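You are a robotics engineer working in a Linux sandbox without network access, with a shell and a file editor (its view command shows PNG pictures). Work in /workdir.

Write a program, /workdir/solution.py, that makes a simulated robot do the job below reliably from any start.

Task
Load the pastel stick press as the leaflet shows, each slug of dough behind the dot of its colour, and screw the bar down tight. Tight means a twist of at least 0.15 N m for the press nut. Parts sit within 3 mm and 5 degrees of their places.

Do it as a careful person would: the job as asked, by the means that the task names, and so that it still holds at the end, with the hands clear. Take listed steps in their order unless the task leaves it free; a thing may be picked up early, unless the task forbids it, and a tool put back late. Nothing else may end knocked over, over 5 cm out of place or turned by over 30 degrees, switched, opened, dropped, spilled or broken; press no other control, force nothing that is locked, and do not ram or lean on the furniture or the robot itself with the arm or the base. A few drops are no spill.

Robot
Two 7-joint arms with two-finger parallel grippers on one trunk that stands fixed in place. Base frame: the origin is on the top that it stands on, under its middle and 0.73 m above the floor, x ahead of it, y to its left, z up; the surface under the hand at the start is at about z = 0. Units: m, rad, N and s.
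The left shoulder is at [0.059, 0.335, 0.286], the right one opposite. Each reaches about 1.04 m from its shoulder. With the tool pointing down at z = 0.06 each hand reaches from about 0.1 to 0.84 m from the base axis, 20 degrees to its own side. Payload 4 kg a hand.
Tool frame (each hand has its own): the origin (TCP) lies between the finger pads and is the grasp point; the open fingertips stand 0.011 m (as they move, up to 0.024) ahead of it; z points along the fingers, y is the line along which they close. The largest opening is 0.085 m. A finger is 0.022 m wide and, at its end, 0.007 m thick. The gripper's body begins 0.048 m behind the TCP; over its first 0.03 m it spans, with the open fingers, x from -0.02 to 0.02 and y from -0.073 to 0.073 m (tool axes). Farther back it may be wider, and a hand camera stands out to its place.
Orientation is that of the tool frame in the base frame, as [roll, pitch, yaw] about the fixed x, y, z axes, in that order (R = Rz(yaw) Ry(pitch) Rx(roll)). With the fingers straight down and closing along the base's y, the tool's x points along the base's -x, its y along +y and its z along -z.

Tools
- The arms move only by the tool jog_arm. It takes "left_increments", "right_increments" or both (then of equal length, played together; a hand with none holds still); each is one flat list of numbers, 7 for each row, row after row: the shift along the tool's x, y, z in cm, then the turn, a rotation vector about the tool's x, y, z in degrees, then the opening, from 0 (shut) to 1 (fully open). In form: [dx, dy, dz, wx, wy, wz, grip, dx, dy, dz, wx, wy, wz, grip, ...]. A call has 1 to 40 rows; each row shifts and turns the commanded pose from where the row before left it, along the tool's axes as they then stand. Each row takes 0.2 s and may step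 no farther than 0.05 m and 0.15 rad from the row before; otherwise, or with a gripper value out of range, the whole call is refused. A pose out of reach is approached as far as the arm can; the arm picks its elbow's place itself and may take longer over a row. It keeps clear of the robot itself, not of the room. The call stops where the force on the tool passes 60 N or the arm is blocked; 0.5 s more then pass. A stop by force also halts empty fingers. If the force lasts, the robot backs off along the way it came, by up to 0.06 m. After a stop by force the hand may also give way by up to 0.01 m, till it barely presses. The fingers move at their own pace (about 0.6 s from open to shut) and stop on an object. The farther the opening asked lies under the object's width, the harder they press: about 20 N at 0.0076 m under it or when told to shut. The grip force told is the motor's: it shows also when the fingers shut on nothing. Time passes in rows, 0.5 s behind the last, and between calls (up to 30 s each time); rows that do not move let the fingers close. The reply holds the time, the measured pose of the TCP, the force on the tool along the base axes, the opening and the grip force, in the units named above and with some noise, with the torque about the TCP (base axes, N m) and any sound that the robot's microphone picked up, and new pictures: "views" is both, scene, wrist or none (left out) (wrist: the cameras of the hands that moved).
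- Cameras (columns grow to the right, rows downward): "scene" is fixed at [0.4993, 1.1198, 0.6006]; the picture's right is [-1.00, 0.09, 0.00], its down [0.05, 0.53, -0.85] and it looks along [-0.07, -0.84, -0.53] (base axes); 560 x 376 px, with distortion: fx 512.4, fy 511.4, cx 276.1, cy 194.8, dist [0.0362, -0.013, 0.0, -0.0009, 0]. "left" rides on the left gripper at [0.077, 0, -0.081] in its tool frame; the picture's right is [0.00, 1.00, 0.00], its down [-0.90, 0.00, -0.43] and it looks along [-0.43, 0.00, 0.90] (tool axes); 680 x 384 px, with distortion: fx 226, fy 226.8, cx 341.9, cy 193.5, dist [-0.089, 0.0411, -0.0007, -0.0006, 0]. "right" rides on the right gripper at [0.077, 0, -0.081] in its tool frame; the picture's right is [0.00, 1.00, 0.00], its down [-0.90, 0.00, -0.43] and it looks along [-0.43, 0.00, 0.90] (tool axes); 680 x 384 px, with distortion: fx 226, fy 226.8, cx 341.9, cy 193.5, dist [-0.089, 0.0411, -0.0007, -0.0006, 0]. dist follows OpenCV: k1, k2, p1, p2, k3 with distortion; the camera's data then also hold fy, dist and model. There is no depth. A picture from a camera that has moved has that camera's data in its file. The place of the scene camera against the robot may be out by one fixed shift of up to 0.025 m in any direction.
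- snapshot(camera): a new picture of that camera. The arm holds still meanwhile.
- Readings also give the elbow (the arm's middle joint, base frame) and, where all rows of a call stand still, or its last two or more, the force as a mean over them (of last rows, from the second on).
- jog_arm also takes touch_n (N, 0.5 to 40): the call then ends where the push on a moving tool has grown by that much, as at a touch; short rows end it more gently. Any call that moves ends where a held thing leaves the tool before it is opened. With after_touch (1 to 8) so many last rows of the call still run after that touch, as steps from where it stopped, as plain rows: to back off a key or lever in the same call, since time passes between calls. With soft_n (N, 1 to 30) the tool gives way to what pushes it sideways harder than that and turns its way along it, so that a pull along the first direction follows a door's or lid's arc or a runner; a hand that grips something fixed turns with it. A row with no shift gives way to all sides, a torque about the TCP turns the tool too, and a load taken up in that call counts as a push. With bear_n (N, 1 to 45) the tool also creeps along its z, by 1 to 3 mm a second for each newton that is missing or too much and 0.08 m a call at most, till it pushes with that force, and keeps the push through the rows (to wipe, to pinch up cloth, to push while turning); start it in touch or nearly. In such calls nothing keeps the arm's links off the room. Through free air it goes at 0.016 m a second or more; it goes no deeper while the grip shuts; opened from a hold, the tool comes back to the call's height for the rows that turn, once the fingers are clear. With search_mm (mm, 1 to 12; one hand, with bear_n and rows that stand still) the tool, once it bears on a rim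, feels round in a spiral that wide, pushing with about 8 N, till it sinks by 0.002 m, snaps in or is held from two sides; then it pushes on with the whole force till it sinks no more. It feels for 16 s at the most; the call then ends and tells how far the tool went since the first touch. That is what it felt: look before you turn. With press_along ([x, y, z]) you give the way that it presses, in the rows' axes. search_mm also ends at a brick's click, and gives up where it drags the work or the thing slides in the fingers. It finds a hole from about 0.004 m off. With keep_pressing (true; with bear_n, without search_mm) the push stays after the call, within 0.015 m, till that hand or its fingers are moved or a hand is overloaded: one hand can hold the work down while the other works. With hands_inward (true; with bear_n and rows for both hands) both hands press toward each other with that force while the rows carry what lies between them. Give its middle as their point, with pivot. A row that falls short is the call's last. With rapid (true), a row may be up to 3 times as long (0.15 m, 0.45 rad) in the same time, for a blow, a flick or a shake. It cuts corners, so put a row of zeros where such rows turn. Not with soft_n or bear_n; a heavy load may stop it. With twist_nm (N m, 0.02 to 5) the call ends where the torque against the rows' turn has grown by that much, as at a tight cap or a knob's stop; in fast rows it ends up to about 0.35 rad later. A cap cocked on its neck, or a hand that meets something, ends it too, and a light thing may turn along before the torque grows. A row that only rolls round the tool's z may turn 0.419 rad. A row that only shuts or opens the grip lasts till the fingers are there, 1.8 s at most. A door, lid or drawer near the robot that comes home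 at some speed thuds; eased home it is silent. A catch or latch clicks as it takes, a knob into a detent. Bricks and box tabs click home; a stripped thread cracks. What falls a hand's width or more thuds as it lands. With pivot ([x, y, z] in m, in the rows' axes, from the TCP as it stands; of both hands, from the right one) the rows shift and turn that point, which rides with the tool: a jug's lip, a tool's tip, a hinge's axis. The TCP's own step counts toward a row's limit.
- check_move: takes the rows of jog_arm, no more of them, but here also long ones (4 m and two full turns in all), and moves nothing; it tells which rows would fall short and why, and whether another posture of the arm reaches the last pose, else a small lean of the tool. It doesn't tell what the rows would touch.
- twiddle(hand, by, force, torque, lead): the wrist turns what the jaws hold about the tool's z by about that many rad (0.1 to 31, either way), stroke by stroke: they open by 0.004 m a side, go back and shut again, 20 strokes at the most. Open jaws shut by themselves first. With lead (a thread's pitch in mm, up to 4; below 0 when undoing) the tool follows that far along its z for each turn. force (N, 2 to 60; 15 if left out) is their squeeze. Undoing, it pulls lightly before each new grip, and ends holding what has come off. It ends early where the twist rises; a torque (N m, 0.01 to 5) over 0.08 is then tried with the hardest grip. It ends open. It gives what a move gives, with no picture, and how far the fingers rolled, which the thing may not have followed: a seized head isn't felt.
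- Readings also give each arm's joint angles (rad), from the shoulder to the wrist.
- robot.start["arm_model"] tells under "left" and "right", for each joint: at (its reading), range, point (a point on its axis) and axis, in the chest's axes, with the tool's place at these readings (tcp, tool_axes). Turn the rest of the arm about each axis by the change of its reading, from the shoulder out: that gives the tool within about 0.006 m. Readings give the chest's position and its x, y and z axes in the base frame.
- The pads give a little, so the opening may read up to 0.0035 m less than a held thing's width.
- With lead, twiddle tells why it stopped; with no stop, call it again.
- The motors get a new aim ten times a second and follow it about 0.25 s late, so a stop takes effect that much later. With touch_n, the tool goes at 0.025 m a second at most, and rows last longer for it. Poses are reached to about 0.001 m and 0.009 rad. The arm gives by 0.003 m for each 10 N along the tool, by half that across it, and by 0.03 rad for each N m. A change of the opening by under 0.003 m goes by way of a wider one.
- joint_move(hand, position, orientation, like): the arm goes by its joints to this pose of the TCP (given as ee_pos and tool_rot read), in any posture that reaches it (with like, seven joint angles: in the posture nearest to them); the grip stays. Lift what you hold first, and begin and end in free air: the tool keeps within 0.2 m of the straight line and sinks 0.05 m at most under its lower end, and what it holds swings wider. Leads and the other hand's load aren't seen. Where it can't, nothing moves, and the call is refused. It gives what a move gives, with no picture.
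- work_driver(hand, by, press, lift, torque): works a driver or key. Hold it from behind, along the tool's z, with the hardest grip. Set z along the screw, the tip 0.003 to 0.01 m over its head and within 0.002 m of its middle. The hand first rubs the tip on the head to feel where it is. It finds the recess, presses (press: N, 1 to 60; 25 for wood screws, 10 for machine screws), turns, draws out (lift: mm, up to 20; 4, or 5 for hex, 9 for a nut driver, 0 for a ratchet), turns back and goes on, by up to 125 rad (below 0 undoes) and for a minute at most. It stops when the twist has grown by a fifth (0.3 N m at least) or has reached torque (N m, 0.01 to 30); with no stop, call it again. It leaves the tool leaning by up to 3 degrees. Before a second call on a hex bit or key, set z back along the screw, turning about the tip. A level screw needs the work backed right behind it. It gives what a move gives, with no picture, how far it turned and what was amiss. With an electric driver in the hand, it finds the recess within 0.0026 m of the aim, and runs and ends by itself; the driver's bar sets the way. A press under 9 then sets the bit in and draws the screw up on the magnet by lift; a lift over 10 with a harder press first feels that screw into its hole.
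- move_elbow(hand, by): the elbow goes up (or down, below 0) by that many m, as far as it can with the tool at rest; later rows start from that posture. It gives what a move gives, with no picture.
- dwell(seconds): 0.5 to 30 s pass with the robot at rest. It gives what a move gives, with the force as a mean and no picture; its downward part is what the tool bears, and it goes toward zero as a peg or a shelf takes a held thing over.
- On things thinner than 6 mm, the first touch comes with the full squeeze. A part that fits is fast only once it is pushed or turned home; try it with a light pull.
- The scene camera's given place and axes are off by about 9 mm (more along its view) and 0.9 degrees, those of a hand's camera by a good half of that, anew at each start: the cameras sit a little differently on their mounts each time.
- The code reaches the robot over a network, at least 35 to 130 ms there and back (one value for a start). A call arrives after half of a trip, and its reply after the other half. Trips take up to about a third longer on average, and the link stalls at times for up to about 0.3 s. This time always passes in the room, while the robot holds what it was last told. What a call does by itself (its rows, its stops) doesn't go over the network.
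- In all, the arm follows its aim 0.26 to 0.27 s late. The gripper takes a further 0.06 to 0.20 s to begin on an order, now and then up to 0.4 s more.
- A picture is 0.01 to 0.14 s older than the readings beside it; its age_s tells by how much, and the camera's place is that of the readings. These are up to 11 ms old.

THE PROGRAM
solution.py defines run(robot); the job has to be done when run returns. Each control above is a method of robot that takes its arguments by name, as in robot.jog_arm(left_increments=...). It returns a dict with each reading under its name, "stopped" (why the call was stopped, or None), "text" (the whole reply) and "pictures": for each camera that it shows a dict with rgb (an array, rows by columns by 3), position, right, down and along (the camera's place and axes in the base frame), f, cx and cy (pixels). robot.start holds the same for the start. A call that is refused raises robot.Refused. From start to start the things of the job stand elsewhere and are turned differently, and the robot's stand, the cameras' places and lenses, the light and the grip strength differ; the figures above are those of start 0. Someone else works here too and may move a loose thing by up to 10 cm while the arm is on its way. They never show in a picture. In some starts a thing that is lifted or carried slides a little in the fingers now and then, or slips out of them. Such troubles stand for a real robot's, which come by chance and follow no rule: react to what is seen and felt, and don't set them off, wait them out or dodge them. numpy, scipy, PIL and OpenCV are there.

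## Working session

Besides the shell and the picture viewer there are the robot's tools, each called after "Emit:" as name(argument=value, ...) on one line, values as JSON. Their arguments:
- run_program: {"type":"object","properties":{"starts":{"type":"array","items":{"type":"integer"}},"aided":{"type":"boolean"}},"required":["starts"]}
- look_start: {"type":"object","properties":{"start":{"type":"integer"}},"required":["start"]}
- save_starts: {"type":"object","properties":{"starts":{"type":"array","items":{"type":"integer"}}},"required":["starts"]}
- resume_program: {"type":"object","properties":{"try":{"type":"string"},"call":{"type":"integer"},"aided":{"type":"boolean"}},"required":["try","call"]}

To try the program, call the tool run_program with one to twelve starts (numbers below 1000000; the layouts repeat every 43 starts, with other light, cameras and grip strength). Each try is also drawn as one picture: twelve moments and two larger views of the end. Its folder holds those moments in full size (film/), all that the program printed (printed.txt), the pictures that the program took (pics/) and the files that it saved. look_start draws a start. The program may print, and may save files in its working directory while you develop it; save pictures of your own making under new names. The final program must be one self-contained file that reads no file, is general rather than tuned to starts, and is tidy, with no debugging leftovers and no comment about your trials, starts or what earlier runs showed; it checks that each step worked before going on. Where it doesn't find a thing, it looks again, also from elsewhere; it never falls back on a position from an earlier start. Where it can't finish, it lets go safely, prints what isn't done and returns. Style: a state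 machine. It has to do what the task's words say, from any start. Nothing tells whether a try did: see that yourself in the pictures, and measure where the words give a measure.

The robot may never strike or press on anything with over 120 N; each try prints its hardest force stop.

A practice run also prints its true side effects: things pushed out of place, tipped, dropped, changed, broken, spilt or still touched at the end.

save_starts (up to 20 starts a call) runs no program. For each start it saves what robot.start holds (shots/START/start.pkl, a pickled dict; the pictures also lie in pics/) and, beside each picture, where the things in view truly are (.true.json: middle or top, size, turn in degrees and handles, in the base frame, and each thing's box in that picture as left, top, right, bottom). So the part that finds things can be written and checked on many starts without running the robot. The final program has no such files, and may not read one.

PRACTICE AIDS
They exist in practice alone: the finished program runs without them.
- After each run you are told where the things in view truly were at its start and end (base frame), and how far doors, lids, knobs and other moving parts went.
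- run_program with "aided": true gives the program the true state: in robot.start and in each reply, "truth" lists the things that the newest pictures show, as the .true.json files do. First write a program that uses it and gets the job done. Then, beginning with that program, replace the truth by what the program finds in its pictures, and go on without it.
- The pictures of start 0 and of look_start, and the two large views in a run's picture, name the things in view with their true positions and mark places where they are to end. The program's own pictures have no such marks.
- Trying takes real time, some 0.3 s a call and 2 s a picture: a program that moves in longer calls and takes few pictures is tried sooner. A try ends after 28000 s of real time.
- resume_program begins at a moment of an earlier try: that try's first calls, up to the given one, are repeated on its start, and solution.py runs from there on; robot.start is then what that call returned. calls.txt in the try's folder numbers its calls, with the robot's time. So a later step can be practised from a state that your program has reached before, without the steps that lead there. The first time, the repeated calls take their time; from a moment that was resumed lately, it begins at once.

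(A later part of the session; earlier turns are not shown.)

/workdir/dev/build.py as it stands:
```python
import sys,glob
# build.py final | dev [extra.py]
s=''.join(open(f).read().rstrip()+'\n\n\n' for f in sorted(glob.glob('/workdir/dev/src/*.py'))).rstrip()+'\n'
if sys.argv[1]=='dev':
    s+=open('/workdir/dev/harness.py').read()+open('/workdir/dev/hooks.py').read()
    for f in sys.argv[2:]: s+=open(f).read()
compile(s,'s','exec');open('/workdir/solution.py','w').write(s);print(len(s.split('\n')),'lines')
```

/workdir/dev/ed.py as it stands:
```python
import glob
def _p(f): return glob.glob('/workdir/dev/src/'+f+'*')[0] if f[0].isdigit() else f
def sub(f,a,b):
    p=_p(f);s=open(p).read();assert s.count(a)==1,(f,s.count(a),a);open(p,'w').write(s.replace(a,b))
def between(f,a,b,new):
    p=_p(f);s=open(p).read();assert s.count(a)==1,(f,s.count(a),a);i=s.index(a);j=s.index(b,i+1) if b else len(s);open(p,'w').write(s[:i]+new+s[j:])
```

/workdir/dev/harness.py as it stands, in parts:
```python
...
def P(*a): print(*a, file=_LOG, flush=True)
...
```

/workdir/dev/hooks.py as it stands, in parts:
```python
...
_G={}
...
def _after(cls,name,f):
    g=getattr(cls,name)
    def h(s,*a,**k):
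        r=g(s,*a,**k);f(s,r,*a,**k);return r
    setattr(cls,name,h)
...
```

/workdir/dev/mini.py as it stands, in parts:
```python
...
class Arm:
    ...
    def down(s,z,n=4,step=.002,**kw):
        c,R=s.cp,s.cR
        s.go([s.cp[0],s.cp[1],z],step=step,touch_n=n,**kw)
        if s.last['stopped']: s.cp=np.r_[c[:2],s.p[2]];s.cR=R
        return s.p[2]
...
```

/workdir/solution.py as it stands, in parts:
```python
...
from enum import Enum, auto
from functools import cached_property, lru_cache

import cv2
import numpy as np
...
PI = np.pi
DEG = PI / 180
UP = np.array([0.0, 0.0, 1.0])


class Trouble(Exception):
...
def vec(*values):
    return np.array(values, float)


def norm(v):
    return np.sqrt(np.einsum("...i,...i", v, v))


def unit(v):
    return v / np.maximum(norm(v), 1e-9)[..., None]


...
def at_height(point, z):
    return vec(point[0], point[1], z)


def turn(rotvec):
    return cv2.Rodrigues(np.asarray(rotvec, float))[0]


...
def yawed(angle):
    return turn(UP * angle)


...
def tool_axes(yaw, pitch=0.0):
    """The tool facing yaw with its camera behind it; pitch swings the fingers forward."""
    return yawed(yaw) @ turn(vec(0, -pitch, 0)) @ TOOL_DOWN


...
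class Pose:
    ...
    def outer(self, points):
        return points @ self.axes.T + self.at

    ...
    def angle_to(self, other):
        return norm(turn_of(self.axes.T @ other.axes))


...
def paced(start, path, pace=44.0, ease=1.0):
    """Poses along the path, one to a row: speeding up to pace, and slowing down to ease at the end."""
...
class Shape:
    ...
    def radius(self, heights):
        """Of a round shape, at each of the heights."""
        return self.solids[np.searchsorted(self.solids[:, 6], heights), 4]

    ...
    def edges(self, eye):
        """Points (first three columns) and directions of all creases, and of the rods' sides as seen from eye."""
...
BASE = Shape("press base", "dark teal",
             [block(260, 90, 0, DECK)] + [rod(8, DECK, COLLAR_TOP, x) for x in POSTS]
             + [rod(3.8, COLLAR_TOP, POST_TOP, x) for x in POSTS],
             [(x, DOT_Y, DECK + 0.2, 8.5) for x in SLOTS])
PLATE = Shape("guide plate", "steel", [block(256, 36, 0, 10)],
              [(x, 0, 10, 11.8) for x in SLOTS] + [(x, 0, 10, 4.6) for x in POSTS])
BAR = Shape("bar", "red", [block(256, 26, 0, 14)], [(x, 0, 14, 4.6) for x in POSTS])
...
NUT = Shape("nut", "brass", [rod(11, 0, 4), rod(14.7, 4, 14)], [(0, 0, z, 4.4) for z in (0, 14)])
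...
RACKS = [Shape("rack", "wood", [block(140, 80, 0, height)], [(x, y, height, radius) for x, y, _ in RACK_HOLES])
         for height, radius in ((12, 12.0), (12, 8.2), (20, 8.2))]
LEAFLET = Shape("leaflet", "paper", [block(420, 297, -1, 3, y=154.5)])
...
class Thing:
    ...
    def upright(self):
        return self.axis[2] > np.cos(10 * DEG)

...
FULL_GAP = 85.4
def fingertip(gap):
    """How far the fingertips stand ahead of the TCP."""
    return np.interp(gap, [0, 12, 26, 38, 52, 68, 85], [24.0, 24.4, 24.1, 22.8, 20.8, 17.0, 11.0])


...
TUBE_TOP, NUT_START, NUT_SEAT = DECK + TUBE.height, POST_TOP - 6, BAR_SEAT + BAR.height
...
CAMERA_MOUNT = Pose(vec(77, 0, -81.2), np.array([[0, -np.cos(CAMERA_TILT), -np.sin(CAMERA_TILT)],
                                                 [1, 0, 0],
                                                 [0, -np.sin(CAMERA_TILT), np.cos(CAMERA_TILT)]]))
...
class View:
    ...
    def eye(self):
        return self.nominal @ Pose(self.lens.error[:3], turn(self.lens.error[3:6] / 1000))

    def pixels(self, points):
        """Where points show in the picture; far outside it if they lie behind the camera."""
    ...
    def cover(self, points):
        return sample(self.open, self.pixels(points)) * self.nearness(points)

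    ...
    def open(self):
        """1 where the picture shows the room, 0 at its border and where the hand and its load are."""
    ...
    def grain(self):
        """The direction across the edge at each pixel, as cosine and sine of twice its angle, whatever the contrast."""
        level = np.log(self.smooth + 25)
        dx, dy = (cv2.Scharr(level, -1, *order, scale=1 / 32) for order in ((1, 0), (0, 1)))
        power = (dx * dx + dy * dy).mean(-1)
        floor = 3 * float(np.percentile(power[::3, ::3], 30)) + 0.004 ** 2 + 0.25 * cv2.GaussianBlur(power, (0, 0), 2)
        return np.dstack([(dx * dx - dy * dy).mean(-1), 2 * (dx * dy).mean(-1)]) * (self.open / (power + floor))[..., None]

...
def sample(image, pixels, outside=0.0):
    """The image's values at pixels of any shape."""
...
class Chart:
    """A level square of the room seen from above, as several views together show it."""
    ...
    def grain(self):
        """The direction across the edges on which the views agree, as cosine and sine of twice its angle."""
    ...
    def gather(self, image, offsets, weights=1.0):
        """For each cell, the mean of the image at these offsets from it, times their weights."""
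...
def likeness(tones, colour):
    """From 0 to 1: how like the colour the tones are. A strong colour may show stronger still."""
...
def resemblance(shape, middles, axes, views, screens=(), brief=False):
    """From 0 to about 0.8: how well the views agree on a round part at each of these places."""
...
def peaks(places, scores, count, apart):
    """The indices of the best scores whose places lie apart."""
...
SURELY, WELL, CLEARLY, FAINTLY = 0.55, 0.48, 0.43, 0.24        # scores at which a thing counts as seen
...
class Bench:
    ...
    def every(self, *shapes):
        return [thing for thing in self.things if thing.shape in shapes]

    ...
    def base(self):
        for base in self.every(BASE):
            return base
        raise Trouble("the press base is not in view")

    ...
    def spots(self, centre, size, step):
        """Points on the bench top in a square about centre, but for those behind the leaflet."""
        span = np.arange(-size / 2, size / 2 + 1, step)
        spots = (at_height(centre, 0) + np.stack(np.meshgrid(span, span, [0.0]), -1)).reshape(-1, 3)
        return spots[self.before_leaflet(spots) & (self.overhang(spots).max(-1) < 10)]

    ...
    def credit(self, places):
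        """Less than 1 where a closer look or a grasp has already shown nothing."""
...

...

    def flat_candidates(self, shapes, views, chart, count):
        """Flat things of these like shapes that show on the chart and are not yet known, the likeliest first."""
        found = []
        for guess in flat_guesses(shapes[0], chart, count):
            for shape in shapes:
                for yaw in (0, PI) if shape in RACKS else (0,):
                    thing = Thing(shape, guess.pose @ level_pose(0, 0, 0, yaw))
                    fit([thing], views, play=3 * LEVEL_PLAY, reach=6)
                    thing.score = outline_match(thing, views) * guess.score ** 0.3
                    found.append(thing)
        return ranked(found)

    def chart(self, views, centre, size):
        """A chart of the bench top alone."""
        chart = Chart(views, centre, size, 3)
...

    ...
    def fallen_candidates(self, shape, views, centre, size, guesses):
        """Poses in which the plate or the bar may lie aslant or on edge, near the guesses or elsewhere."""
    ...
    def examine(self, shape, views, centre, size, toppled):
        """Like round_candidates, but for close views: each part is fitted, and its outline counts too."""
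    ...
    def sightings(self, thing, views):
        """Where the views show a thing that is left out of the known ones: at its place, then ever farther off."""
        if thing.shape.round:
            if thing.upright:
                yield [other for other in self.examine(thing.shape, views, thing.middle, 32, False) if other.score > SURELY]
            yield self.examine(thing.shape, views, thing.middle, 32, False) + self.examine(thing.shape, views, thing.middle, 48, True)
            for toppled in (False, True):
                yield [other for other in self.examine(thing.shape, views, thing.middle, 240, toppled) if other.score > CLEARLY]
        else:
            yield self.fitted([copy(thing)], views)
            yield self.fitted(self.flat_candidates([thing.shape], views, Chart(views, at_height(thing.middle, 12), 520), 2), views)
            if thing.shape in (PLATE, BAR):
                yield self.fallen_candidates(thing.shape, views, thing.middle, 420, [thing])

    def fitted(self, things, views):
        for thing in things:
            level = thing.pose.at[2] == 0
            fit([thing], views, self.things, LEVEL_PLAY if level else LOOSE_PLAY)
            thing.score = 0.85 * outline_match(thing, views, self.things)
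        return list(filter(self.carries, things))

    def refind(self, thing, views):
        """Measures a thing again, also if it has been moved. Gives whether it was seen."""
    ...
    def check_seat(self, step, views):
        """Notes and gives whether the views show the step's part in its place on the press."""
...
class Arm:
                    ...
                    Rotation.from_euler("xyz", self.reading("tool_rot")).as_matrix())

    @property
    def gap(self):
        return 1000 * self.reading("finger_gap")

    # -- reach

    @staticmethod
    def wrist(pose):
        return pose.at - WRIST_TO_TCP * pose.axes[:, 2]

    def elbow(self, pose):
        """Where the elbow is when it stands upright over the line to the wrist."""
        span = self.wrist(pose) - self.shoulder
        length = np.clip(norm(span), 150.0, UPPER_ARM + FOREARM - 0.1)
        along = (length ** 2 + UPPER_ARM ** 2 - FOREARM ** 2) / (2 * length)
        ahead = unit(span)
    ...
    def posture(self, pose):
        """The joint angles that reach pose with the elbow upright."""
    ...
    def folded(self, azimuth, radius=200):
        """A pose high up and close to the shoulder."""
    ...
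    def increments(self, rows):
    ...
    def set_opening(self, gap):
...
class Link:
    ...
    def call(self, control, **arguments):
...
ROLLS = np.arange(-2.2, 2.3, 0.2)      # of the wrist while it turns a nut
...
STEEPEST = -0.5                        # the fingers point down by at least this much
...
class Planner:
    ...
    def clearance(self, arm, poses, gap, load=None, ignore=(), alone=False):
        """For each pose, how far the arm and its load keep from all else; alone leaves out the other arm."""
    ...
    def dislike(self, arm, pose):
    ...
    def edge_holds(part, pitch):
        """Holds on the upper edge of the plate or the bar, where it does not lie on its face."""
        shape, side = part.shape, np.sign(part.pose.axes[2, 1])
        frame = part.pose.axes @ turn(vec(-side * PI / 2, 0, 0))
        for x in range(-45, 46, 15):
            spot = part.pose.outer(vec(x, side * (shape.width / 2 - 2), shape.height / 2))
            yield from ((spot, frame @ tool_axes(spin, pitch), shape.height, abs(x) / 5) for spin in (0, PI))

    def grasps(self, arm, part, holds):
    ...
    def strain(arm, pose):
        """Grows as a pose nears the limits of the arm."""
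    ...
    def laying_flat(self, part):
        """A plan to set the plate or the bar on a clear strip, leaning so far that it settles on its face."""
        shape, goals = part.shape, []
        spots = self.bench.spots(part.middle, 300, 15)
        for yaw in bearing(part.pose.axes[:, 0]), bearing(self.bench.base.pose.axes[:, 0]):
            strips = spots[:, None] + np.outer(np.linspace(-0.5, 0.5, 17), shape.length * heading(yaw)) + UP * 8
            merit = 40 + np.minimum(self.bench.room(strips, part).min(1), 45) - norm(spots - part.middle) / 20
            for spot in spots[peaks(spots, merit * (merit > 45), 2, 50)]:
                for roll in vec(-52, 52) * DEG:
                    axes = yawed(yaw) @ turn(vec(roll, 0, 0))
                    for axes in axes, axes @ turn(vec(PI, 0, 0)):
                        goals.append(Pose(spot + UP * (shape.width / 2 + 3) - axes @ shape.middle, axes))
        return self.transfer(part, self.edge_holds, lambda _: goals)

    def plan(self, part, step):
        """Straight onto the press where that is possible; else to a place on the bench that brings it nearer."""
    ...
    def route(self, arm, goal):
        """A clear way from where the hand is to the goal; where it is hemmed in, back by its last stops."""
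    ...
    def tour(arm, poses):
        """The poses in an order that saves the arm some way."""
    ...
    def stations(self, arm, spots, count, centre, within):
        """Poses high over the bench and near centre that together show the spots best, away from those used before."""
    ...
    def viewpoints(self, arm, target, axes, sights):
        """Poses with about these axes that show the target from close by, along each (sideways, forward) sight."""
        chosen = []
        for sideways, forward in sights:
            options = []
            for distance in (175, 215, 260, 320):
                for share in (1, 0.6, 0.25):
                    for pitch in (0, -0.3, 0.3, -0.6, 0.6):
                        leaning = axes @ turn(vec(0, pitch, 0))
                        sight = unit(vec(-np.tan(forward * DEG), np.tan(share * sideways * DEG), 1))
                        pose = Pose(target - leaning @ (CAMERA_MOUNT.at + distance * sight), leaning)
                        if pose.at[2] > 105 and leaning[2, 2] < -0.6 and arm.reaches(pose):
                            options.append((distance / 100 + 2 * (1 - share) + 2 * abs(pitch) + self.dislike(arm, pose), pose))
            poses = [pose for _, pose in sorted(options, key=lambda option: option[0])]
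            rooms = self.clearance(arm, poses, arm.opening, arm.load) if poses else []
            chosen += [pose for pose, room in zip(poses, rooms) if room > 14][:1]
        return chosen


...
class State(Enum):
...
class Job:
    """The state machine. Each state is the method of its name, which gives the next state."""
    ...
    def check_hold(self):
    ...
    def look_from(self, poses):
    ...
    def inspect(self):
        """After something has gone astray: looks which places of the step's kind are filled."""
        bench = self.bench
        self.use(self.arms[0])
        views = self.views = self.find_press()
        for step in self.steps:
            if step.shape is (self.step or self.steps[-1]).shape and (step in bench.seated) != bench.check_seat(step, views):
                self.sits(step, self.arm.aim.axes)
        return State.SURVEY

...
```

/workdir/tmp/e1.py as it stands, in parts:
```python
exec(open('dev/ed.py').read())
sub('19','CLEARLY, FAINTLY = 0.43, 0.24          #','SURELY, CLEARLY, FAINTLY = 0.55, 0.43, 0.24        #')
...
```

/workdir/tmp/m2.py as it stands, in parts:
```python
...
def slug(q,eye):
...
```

```bash
cd /workdir; awk 'length>120 {print substr(FILENAME,9,2)":"FNR":"$0}' dev/src/*.py; cat dev/src/15_camera.py
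```

```text
12:52:                corners = vec(x, y, z) + np.array([(1, 1, 0), (-1, 1, 0), (-1, -1, 0), (1, -1, 0)]) * (half_x, half_y, 0)
12:158:    body = [(0, 0, -68, 18), (0, 22, -86, 21), (0, -22, -86, 21), (-40, 0, -102, 25), (80, 0, -101, 21), (52, 0, -115, 12)]
15:56:        return np.stack([(x * scale + p2 * r) * fx + cx, (y * scale + p1 * r) * fy + cy], -1).reshape(*points.shape[:-1], 2)
15:104:        return np.dstack([(dx * dx - dy * dy).mean(-1), 2 * (dx * dy).mean(-1)]) * (self.open / (power + floor))[..., None]
16:84:            step = -np.linalg.solve(slopes.T * weights @ slopes + np.eye(len(free)), slopes.T * weights @ miss + state[free])
17:28:            total += np.dstack([x * x - y * y, 2 * x * y]) * (weight * (across ** 2).sum(-1) / (x * x + y * y + 1e-9))[..., None]
18:158:    starts, ends = cloud[np.random.default_rng(0).choice(len(cloud), (2, 1500), p=(weights + 1e-9) / (weights + 1e-9).sum())]
18:197:        outline = -sum(chart.gather(chart.grain[..., i], edges[:, :3] @ spin, f(angles)) for i, f in enumerate((np.cos, np.sin)))
19:124:                scores[batch] = resemblance(shape, middles[batch], axes[batch], views, brief=brief) * self.credit(middles[batch])
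19:170:        """Middles and directions for the plate or the bar: where its edge shows, and where all views show its colour."""
19:240:                yield [other for other in self.examine(thing.shape, views, thing.middle, 32, False) if other.score > SURELY]
19:241:            yield self.examine(thing.shape, views, thing.middle, 32, False) + self.examine(thing.shape, views, thing.middle, 48, True)
19:243:                yield [other for other in self.examine(thing.shape, views, thing.middle, 240, toppled) if other.score > CLEARLY]
19:246:            yield self.fitted(self.flat_candidates([thing.shape], views, Chart(views, at_height(thing.middle, 12), 520), 2), views)
19:286:        matches = [sum(view.cover(dots) * likeness(sample(view.tones, view.pixels(dots)), slug.colour) for view in views)
20:111:        centres = [np.vstack([pose.outer(hand[:, :3]), np.linspace([self.wrist(pose), self.shoulder], self.elbow(pose), 7)[1:].reshape(-1, 3)])
20:176:        """Goes to the pose by the joints, with the elbow upright; the hand must be in free air. Gives whether it could."""
25:66:        return sum(6 + 12 * (bad.angle_to(pose) < 0.45) for user, bad in self.shunned if user is arm and norm(bad.at - pose.at) < 65)
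25:80:                yield from ((part.pose.outer(vec(x, 0, height)), frame @ tool_axes(spin, pitch), shape.width, abs(x) / 10)
25:97:                yield part.pose.outer(UP * height), frame @ tool_axes(flip, pitch), 2 * shape.radius(height), 4 * abs(share - 0.5)
25:115:            corners = grasp.outer(np.array([(a, b * (width / 2 + 11), fingertip(width)) for a in (-11, 11) for b in (-1, 1)]))
25:129:                rooms = self.clearance(arm, [plan.grasp for plan in alike], width + 2 * spare, ignore=[part], alone=True)
25:146:            if pose.axes[2, 2] < STEEPEST and arm.reaches(pose) and arm.reaches(Pose(at_height(pose.at, 185), pose.axes)):
25:147:                cost = self.dislike(arm, pose) + self.strain(arm, pose) + 0.2 * abs(arm.posture(pose)[6] - arm.posture(plan.grasp)[6])
25:148:                cost += 2 * abs(pose.axes[:, 1] @ self.bench.base.pose.axes[:, 0])       # fingers beside the row of studs
25:152:        rooms = self.clearance(arm, [pose for _, pose, _ in options], plan.width + 10, None, [part], True) if options else []
25:233:        """The arm with which to turn a nut, and the poses of its longest clear stroke, in the sense of screwing down."""
25:239:                poses = [frame @ Pose(UP * (fingertip(NUT.width) - 3), tool_axes(azimuth + PI - roll)) for roll in ROLLS]
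25:240:                runs, _ = ndimage.label(self.clearance(arm, poses, NUT.width + 12, None, self.bench.every(BAR, NUT), True) > 3)
25:241:                poses = [pose for pose, run in zip(poses, runs) if run == 1 + np.bincount(runs, minlength=2)[1:].argmax()]
25:285:        poses = [arm.folded(azimuth, radius) for azimuth in np.arange(-100, 101, 10) * DEG for radius in (200, 300, 400)]
25:295:        return self.tour(arm, [pose for yaw in facings for pose in self.viewpoints(arm, target, tool_axes(yaw), [(0, 26)])])
25:339:                            options.append((distance / 100 + 2 * (1 - share) + 2 * abs(pitch) + self.dislike(arm, pose), pose))
30:163:            squeeze = np.interp(NUT_SEAT - nut.pose.at[2], [0.5, 2.5], [15, 40])   # past the seat the fingers are slipping
30:203:                bench.refind(base, self.look_from(self.planner.stations(self.arm, bench.spots(expected, 500, 40), 5, expected, 400)))
30:263:        self.views += self.look_from(self.planner.stations(arm, spots, 12, self.centre, 500 if bench.every(LEAFLET) else 240))
30:284:            marks, play, reaches = [copy(thing) for thing in bench.every(BASE, PLATE, BAR, *RACKS)], play / 100, (10, 8, 6, 4, 3)
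30:443:            if step.shape is (self.step or self.steps[-1]).shape and (step in bench.seated) != bench.check_seat(step, views):
# ---------------------------------------------------------------- the cameras

CAMERA_TILT = np.arcsin(0.43)
CAMERA_MOUNT = Pose(vec(77, 0, -81.2), np.array([[0, -np.cos(CAMERA_TILT), -np.sin(CAMERA_TILT)],
                                                 [1, 0, 0],
                                                 [0, -np.sin(CAMERA_TILT), np.cos(CAMERA_TILT)]]))
BENCH_TONE = np.float32([0.0, -0.15, -0.02])


@dataclass(eq=False)
class Lens:
    """What is learnt about how a camera sits on its mount."""
    error: np.ndarray = field(default_factory=lambda: np.zeros(9))   # shift, turn (mrad), f, cx, cy


class View:
    """A picture and the place it was taken from."""

    def __init__(self, picture, lens, tool=None, gap=None, load=None):
        self.picture, self.lens, self.tool, self.gap, self.load = picture, lens, tool, gap, load
        self.rgb = picture["rgb"]
        self.focal = vec(picture["f"], picture.get("fy", picture["f"]))
        self.centre = vec(picture["cx"], picture["cy"])
        self.distortion = vec(*picture.get("dist", np.zeros(5)))
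        if tool is None:
            axes = np.array([picture["right"], picture["down"], picture["along"]]).T
            self.nominal = Pose(1000 * vec(*picture["position"]), axes)
        else:
            self.nominal = tool @ CAMERA_MOUNT

    def renewed(self):
        """The same view, worked out afresh with what is now known of the lens."""
        return View(self.picture, self.lens, self.tool, self.gap, self.load)

    def taken_from(self, tool):
        """The view as if the hand had stood elsewhere."""
        other = copy(self)
        other.open, other.nominal = self.open, tool @ CAMERA_MOUNT
        return other

    @property
    def eye(self):
        return self.nominal @ Pose(self.lens.error[:3], turn(self.lens.error[3:6] / 1000))

    def pixels(self, points):
        """Where points show in the picture; far outside it if they lie behind the camera."""
        eye, kind = self.eye, points.dtype
        local = (points.reshape(-1, 3) - eye.at.astype(kind)) @ eye.axes.astype(kind)
        depth = np.maximum(local[:, 2], 1.0)
        x, y = np.clip(local[:, 0] / depth, -4, 4), np.clip(local[:, 1] / depth, -4, 4)
        k1, k2, p1, p2, k3 = self.distortion.tolist()
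        fx, fy, cx, cy = np.r_[self.focal + self.lens.error[6], self.centre + self.lens.error[7:]].tolist()
        r = x * x + y * y
        near = np.minimum(r, 3.5)
        scale = 1 + near * (k1 + near * (k2 + near * k3)) + 2 * (p1 * y + p2 * x)
        return np.stack([(x * scale + p2 * r) * fx + cx, (y * scale + p1 * r) * fy + cy], -1).reshape(*points.shape[:-1], 2)

    def nearness(self, points):
        """How much the picture counts for points at this distance."""
        return 1 / (0.5 + (norm(points - self.eye.at) / (2.6 * self.focal[0])) ** 3)

    def cover(self, points):
        return sample(self.open, self.pixels(points)) * self.nearness(points)

    @cached_property
    def open(self):
        """1 where the picture shows the room, 0 at its border and where the hand and its load are."""
        mask = np.zeros(self.rgb.shape[:2], np.float32)
        mask[3:-3, 3:-3] = 1
        if self.tool is not None:
            mask[-45:] = 0
            balls = hand_balls(round(self.gap))
            balls = balls[balls[:, 2] > -62]
            if self.load:
                balls = np.vstack([balls, self.load.balls + (0, 0, 0, 1.5)])
            centres = self.tool.outer(balls[:, :3])
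            sizes = (balls[:, 3] + 1.5) * self.focal[0] / np.maximum(self.eye.inner(centres)[:, 2], 25)
            for pixel, size in zip(self.pixels(centres), sizes):
                cv2.circle(mask, np.rint(pixel).astype(int).tolist(), int(size + 1.5), 0, -1)
        return mask

    @cached_property
    def smooth(self):
        return cv2.GaussianBlur(self.rgb.astype(np.float32), (0, 0), 0.7)

    @cached_property
    def tones(self):
        """Lightness, redness and blueness as logarithms, with the bench's own colour at BENCH_TONE."""
        red, green, blue = np.moveaxis(np.log(self.smooth + 8), -1, 0)
        tones = np.dstack([(red + green + blue) / 3, red - green, blue - green])
        plain = tones[::4, ::4][(self.open[::4, ::4] > 0) & (np.abs(tones[::4, ::4, 0] - 4.8) < 0.6)]
        if len(plain) > 100:
            greenest = plain[np.argsort(plain[:, 1])][len(plain) // 10:len(plain) // 3]
            tones -= np.median(greenest, 0) - BENCH_TONE
        return tones

    @cached_property
    def grain(self):
        """The direction across the edge at each pixel, as cosine and sine of twice its angle, whatever the contrast."""
        level = np.log(self.smooth + 25)
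        dx, dy = (cv2.Scharr(level, -1, *order, scale=1 / 32) for order in ((1, 0), (0, 1)))
        power = (dx * dx + dy * dy).mean(-1)
        floor = 3 * float(np.percentile(power[::3, ::3], 30)) + 0.004 ** 2 + 0.25 * cv2.GaussianBlur(power, (0, 0), 2)
        return np.dstack([(dx * dx - dy * dy).mean(-1), 2 * (dx * dy).mean(-1)]) * (self.open / (power + floor))[..., None]

    def edge_match(self, points, directions):
        """For each point, from -1 to 1: how well the picture has an edge there along its direction."""
        pixels = self.pixels(points)
        dx, dy = np.moveaxis(self.pixels(points + directions) - pixels, -1, 0)
        grain = sample(self.grain, pixels)
        match = (grain[..., 0] * (dy * dy - dx * dx) - grain[..., 1] * 2 * dx * dy) / (dx * dx + dy * dy + 1e-12)
        return match, sample(self.open, pixels)


def sample(image, pixels, outside=0.0):
    """The image's values at pixels of any shape."""
    shape = pixels.shape[:-1]
    flat = pixels.reshape(-1, 2).astype(np.float32)
    padded = np.zeros((-(-max(len(flat), 1) // 512) * 512, 2), np.float32)
    padded[:len(flat)] = flat
    values = cv2.remap(image, padded.reshape(-1, 512, 2), None, cv2.INTER_LINEAR, borderValue=(outside,) * 4)
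    return values.reshape(len(padded), -1)[:len(flat)].reshape(shape + image.shape[2:])
```

```bash
cd /workdir; rm -rf tmp/src_032; cp -r dev/src tmp/src_032; cat > tmp/e.py <<'EOF'
exec(open('dev/ed.py').read())
N={
('12',52):'''                corners = np.array([(x + a * half_x, y + b * half_y, z) for a, b in CORNERS])''',
('12',158):'''    body = [(0, 0, -68, 18), (0, 22, -86, 21), (0, -22, -86, 21), (-40, 0, -102, 25)]
    body += [(80, 0, -101, 21), (52, 0, -115, 12)]         # the camera''',
('15',56):'''        columns, rows = (x * scale + p2 * r) * fx + cx, (y * scale + p1 * r) * fy + cy
        return np.stack([columns, rows], -1).reshape(*points.shape[:-1], 2)''',
('15',104):'''        gain = self.open / (power + floor)
        return np.dstack([(dx * dx - dy * dy).mean(-1), 2 * (dx * dy).mean(-1)]) * gain[..., None]''',
('16',84):'''            weighted = slopes.T * weights
            step = -np.linalg.solve(weighted @ slopes + np.eye(len(free)), weighted @ miss + state[free])''',
('17',28):'''            gain = weight * (across ** 2).sum(-1) / (x * x + y * y + 1e-9)
            total += np.dstack([x * x - y * y, 2 * x * y]) * gain[..., None]''',
('18',158):'''    chances = (weights + 1e-9) / (weights + 1e-9).sum()
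    starts, ends = cloud[np.random.default_rng(0).choice(len(cloud), (2, 1500), p=chances)]''',
('18',197):'''        outline = -sum(chart.gather(chart.grain[..., i], edges[:, :3] @ spin, wave(angles))
                       for i, wave in enumerate((np.cos, np.sin)))''',
('19',124):'''                looks = resemblance(shape, middles[batch], axes[batch], views, brief=brief)
                scores[batch] = looks * self.credit(middles[batch])''',
('19',170):'''        """Middles and directions for the plate or the bar: where its edge shows, and where its colour does."""''',
('19',286):'''        matches = [sum(view.cover(dots) * likeness(sample(view.tones, view.pixels(dots)), slug.colour)
                       for view in views)''',
('20',111):'''        limbs = [np.linspace([self.wrist(pose), self.shoulder], self.elbow(pose), 7)[1:] for pose in poses]''',
('20',112):'''        centres = [np.vstack([pose.outer(hand[:, :3]), *limb]) for pose, limb in zip(poses, limbs)]''',
('20',176):'''        """Goes through free air to the pose by the joints, with the elbow upright. Gives whether it could."""''',
('25',66):'''        return sum(6 + 12 * (bad.angle_to(pose) < 0.45)
                   for user, bad in self.shunned if user is arm and norm(bad.at - pose.at) < 65)''',
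('25',80):'''                for spin, x in product((0, PI), range(-45, 46, 15)):
                    yield part.pose.outer(vec(x, 0, height)), frame @ tool_axes(spin, pitch), shape.width, abs(x) / 10''',
('25',81):None,
('25',97):'''                spot = part.pose.outer(UP * height)
                yield spot, frame @ tool_axes(flip, pitch), 2 * shape.radius(height), 4 * abs(share - 0.5)''',
('25',115):'''            corners = grasp.outer(np.array([(a * 11, b * (width / 2 + 11), fingertip(width)) for a, b in CORNERS]))''',
('25',129):'''                rooms = self.clearance(arm, [plan.grasp for plan in alike], width + 2 * spare, None, [part], alone=True)''',
('25',146):'''            lifted = Pose(at_height(pose.at, 185), pose.axes)
            if pose.axes[2, 2] < STEEPEST and arm.reaches(pose) and arm.reaches(lifted):''',
('25',147):'''                cost = self.dislike(arm, pose) + self.strain(arm, pose)
                cost += 0.2 * abs(arm.posture(pose)[6] - arm.posture(plan.grasp)[6])''',
('25',148):'''                cost += 2 * abs(pose.axes[:, 1] @ self.bench.base.pose.axes[:, 0])       # fingers beside the studs''',
('25',152):'''        poses = [pose for _, pose, _ in options]
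        rooms = self.clearance(arm, poses, plan.width + 10, None, [part], alone=True) if poses else []''',
('25',233):'''        """The arm with which to turn a nut, and the poses of its longest clear stroke, screwing down."""''',
('25',239):'''                grip = UP * (fingertip(NUT.width) - 3)
                poses = [frame @ Pose(grip, tool_axes(azimuth + PI - roll)) for roll in ROLLS]''',
('25',240):'''                rooms = self.clearance(arm, poses, NUT.width + 12, None, self.bench.every(BAR, NUT), alone=True)
                runs, _ = ndimage.label(rooms > 3)''',
('25',241):'''                longest = 1 + np.bincount(runs, minlength=2)[1:].argmax()
                poses = [pose for pose, run in zip(poses, runs) if run == longest]''',
('25',285):'''        poses = [arm.folded(azimuth * DEG, radius) for azimuth in range(-100, 101, 10) for radius in (200, 300, 400)]''',
('25',295):'''        poses = [pose for yaw in facings for pose in self.viewpoints(arm, target, tool_axes(yaw), [(0, 26)])]
        return self.tour(arm, poses)''',
('30',163):'''            squeeze = np.interp(NUT_SEAT - nut.pose.at[2], [0.5, 2.5], [15, 40])   # past the seat, the fingers slip''',
('30',203):'''                stations = self.planner.stations(self.arm, bench.spots(expected, 500, 40), 5, expected, 400)
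                bench.refind(base, self.look_from(stations))''',
('30',263):'''        within = 500 if bench.every(LEAFLET) else 240
        self.views += self.look_from(self.planner.stations(arm, spots, 12, self.centre, within))''',
('30',284):'''            marks = [copy(thing) for thing in bench.every(BASE, PLATE, BAR, *RACKS)]
            play, reaches = play / 100, (10, 8, 6, 4, 3)''',
('30',442):'''        shape = (self.step or self.steps[-1]).shape
        for step in self.steps:''',
('30',443):'''            if step.shape is shape and (step in bench.seated) != bench.check_seat(step, views):''',
}
for f in {k[0] for k in N}:
    L=open(_p(f)).read().split('\n')
    if f=='30': assert L[441].strip()=='for step in self.steps:'
    L=[N.get((f,i+1),l) for i,l in enumerate(L)]
    open(_p(f),'w').write('\n'.join(l for l in L if l is not None))
sub('00','from functools import cached_property, lru_cache\n','from functools import cached_property, lru_cache\nfrom itertools import product\n')
sub('00','UP = np.array([0.0, 0.0, 1.0])\n','UP = np.array([0.0, 0.0, 1.0])\nCORNERS = ((1, 1), (-1, 1), (-1, -1), (1, -1))\n')
between('19','''        if thing.shape.round:
            if thing.upright:''','    def fitted(','''        shape, place = thing.shape, thing.middle
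        if shape.round:
            standing = self.examine(shape, views, place, 32, False)
            if thing.upright:
                yield [other for other in standing if other.score > SURELY]
            yield standing + self.examine(shape, views, place, 48, True)
            for toppled in (False, True):
                yield [other for other in self.examine(shape, views, place, 240, toppled) if other.score > CLEARLY]
        else:
            yield self.fitted([copy(thing)], views)
            yield self.fitted(self.flat_candidates([shape], views, Chart(views, at_height(place, 12), 520), 2), views)
            if shape in (PLATE, BAR):
                yield self.fallen_candidates(shape, views, place, 420, [thing])

''')
sub('19','    def flat_candidates(self, shapes,','    @staticmethod\n    def flat_candidates(shapes,')
between('25','''            for distance in (175, 215, 260, 320):''','            poses = [pose for _, pose in sorted(options','''            for distance, share, pitch in product((175, 215, 260, 320), (1, 0.6, 0.25), (0, -0.3, 0.3, -0.6, 0.6)):
                leaning = axes @ turn(vec(0, pitch, 0))
                sight = unit(vec(-np.tan(forward * DEG), np.tan(share * sideways * DEG), 1))
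                pose = Pose(target - leaning @ (CAMERA_MOUNT.at + distance * sight), leaning)
                if pose.at[2] > 105 and leaning[2, 2] < -0.6 and arm.reaches(pose):
                    options.append((distance / 100 + 2 * (1 - share) + 2 * abs(pitch) + self.dislike(arm, pose), pose))
''')
sub('25','''        for x in range(-45, 46, 15):
            spot = part.pose.outer(vec(x, side * (shape.width / 2 - 2), shape.height / 2))
            yield from ((spot, frame @ tool_axes(spin, pitch), shape.height, abs(x) / 5) for spin in (0, PI))
''','''        for spin, x in product((0, PI), range(-45, 46, 15)):
            spot = part.pose.outer(vec(x, side * (shape.width / 2 - 2), shape.height / 2))
            yield spot, frame @ tool_axes(spin, pitch), shape.height, abs(x) / 5
''')
sub('25','''            for spot in spots[peaks(spots, merit * (merit > 45), 2, 50)]:
                for roll in vec(-52, 52) * DEG:
                    axes = yawed(yaw) @ turn(vec(roll, 0, 0))
                    for axes in axes, axes @ turn(vec(PI, 0, 0)):
                        goals.append(Pose(spot + UP * (shape.width / 2 + 3) - axes @ shape.middle, axes))
''','''            for spot, roll in product(spots[peaks(spots, merit * (merit > 45), 2, 50)], (-52, 52, -128, 128)):
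                axes = yawed(yaw) @ turn(vec(roll * DEG, 0, 0))
                goals.append(Pose(spot + UP * (shape.width / 2 + 3) - axes @ shape.middle, axes))
''')
s=open(_p('20')).read();open(_p('20'),'w').write(s.lstrip('\n'))
EOF
python3 tmp/e.py; python3 dev/build.py final; awk 'length>120' solution.py
cat > tmp/drop3.py <<'EOF'
# forced drops like the natural ones, on many steps (dev only)
_LIMIT=3000
_CH={'tub':.25,'ram':.35,'nut':.7,'gui':1,'bar':.6}
_trav=Job.travel;_done=set()
def _travel(s,goal,look=False):
    a=s.arm;R=_G['rec'];rng=_G.setdefault('rng',np.random.default_rng(int(R.start['pictures']['scene']['rgb'].sum())))
    if a.load and not s.plan.staged and s.step not in _done:
        _done.add(s.step);k=int(rng.integers(7,16))
        if rng.random()<_CH.get(s.step.name[:3],.3) and _time.time()-R.t0<_LIMIT:
            rows=paced(a.aim,s.planner.route(a,goal),ease=2.0);k=min(k,len(rows)-1)
            rr=a.rows((rows+rows[-1:]*4)[:k+4])[:40]
            for _,row in rr[k:]: row[6]=min(1,(s.plan.width+8)/FULL_GAP)
            s.link.call('jog_arm',views='none',**a.increments(rr));a.aim=a.pose;a.set_opening(a.opening)
            P('   FORCED DROP',s.step.name,k,len(rows),a.pose.at);s.check_hold()
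    return _trav(s,goal,look)
Job.travel=_travel
def _stock(s,r,v,*a):
    T={}
    for x in v: T.update({tuple(t['centre']):t['name'] for t in x.truth or [] if t['name'].split()[-1] in('tube','slug','rammer')})
    P('   unexplained truth',[(n,c) for c,n in T.items() if all(norm(t.middle-1000*vec(*c))>8 for t in s.things)])
_after(Bench,'take_stock',_stock)
_after(Arm,'view',lambda s,r:setattr(r,'truth',_G['rec'].truth))
_after(View,'renewed',lambda s,r:setattr(r,'truth',s.truth))
_ch=Job.choose
def _choose(s):
    if norm(s.bench.base.pose.at-vec(315,406,0))<6: s.steps=[x for x in s.steps if x.shape is PLATE]
    return State.RETIRE if _time.time()-_G['rec'].t0>_LIMIT+1200 else _ch(s)
Job.choose=_choose
MOST_TRIES=8
Job.screw=lambda s:State.RETIRE
EOF
python3 dev/build.py dev tmp/drop3.py; df -h /workdir | tail -1; du -sh runs
```

```text
2179 lines
2296 lines
/dev/vda        252G   15G   67G  18% /
13G	runs
```

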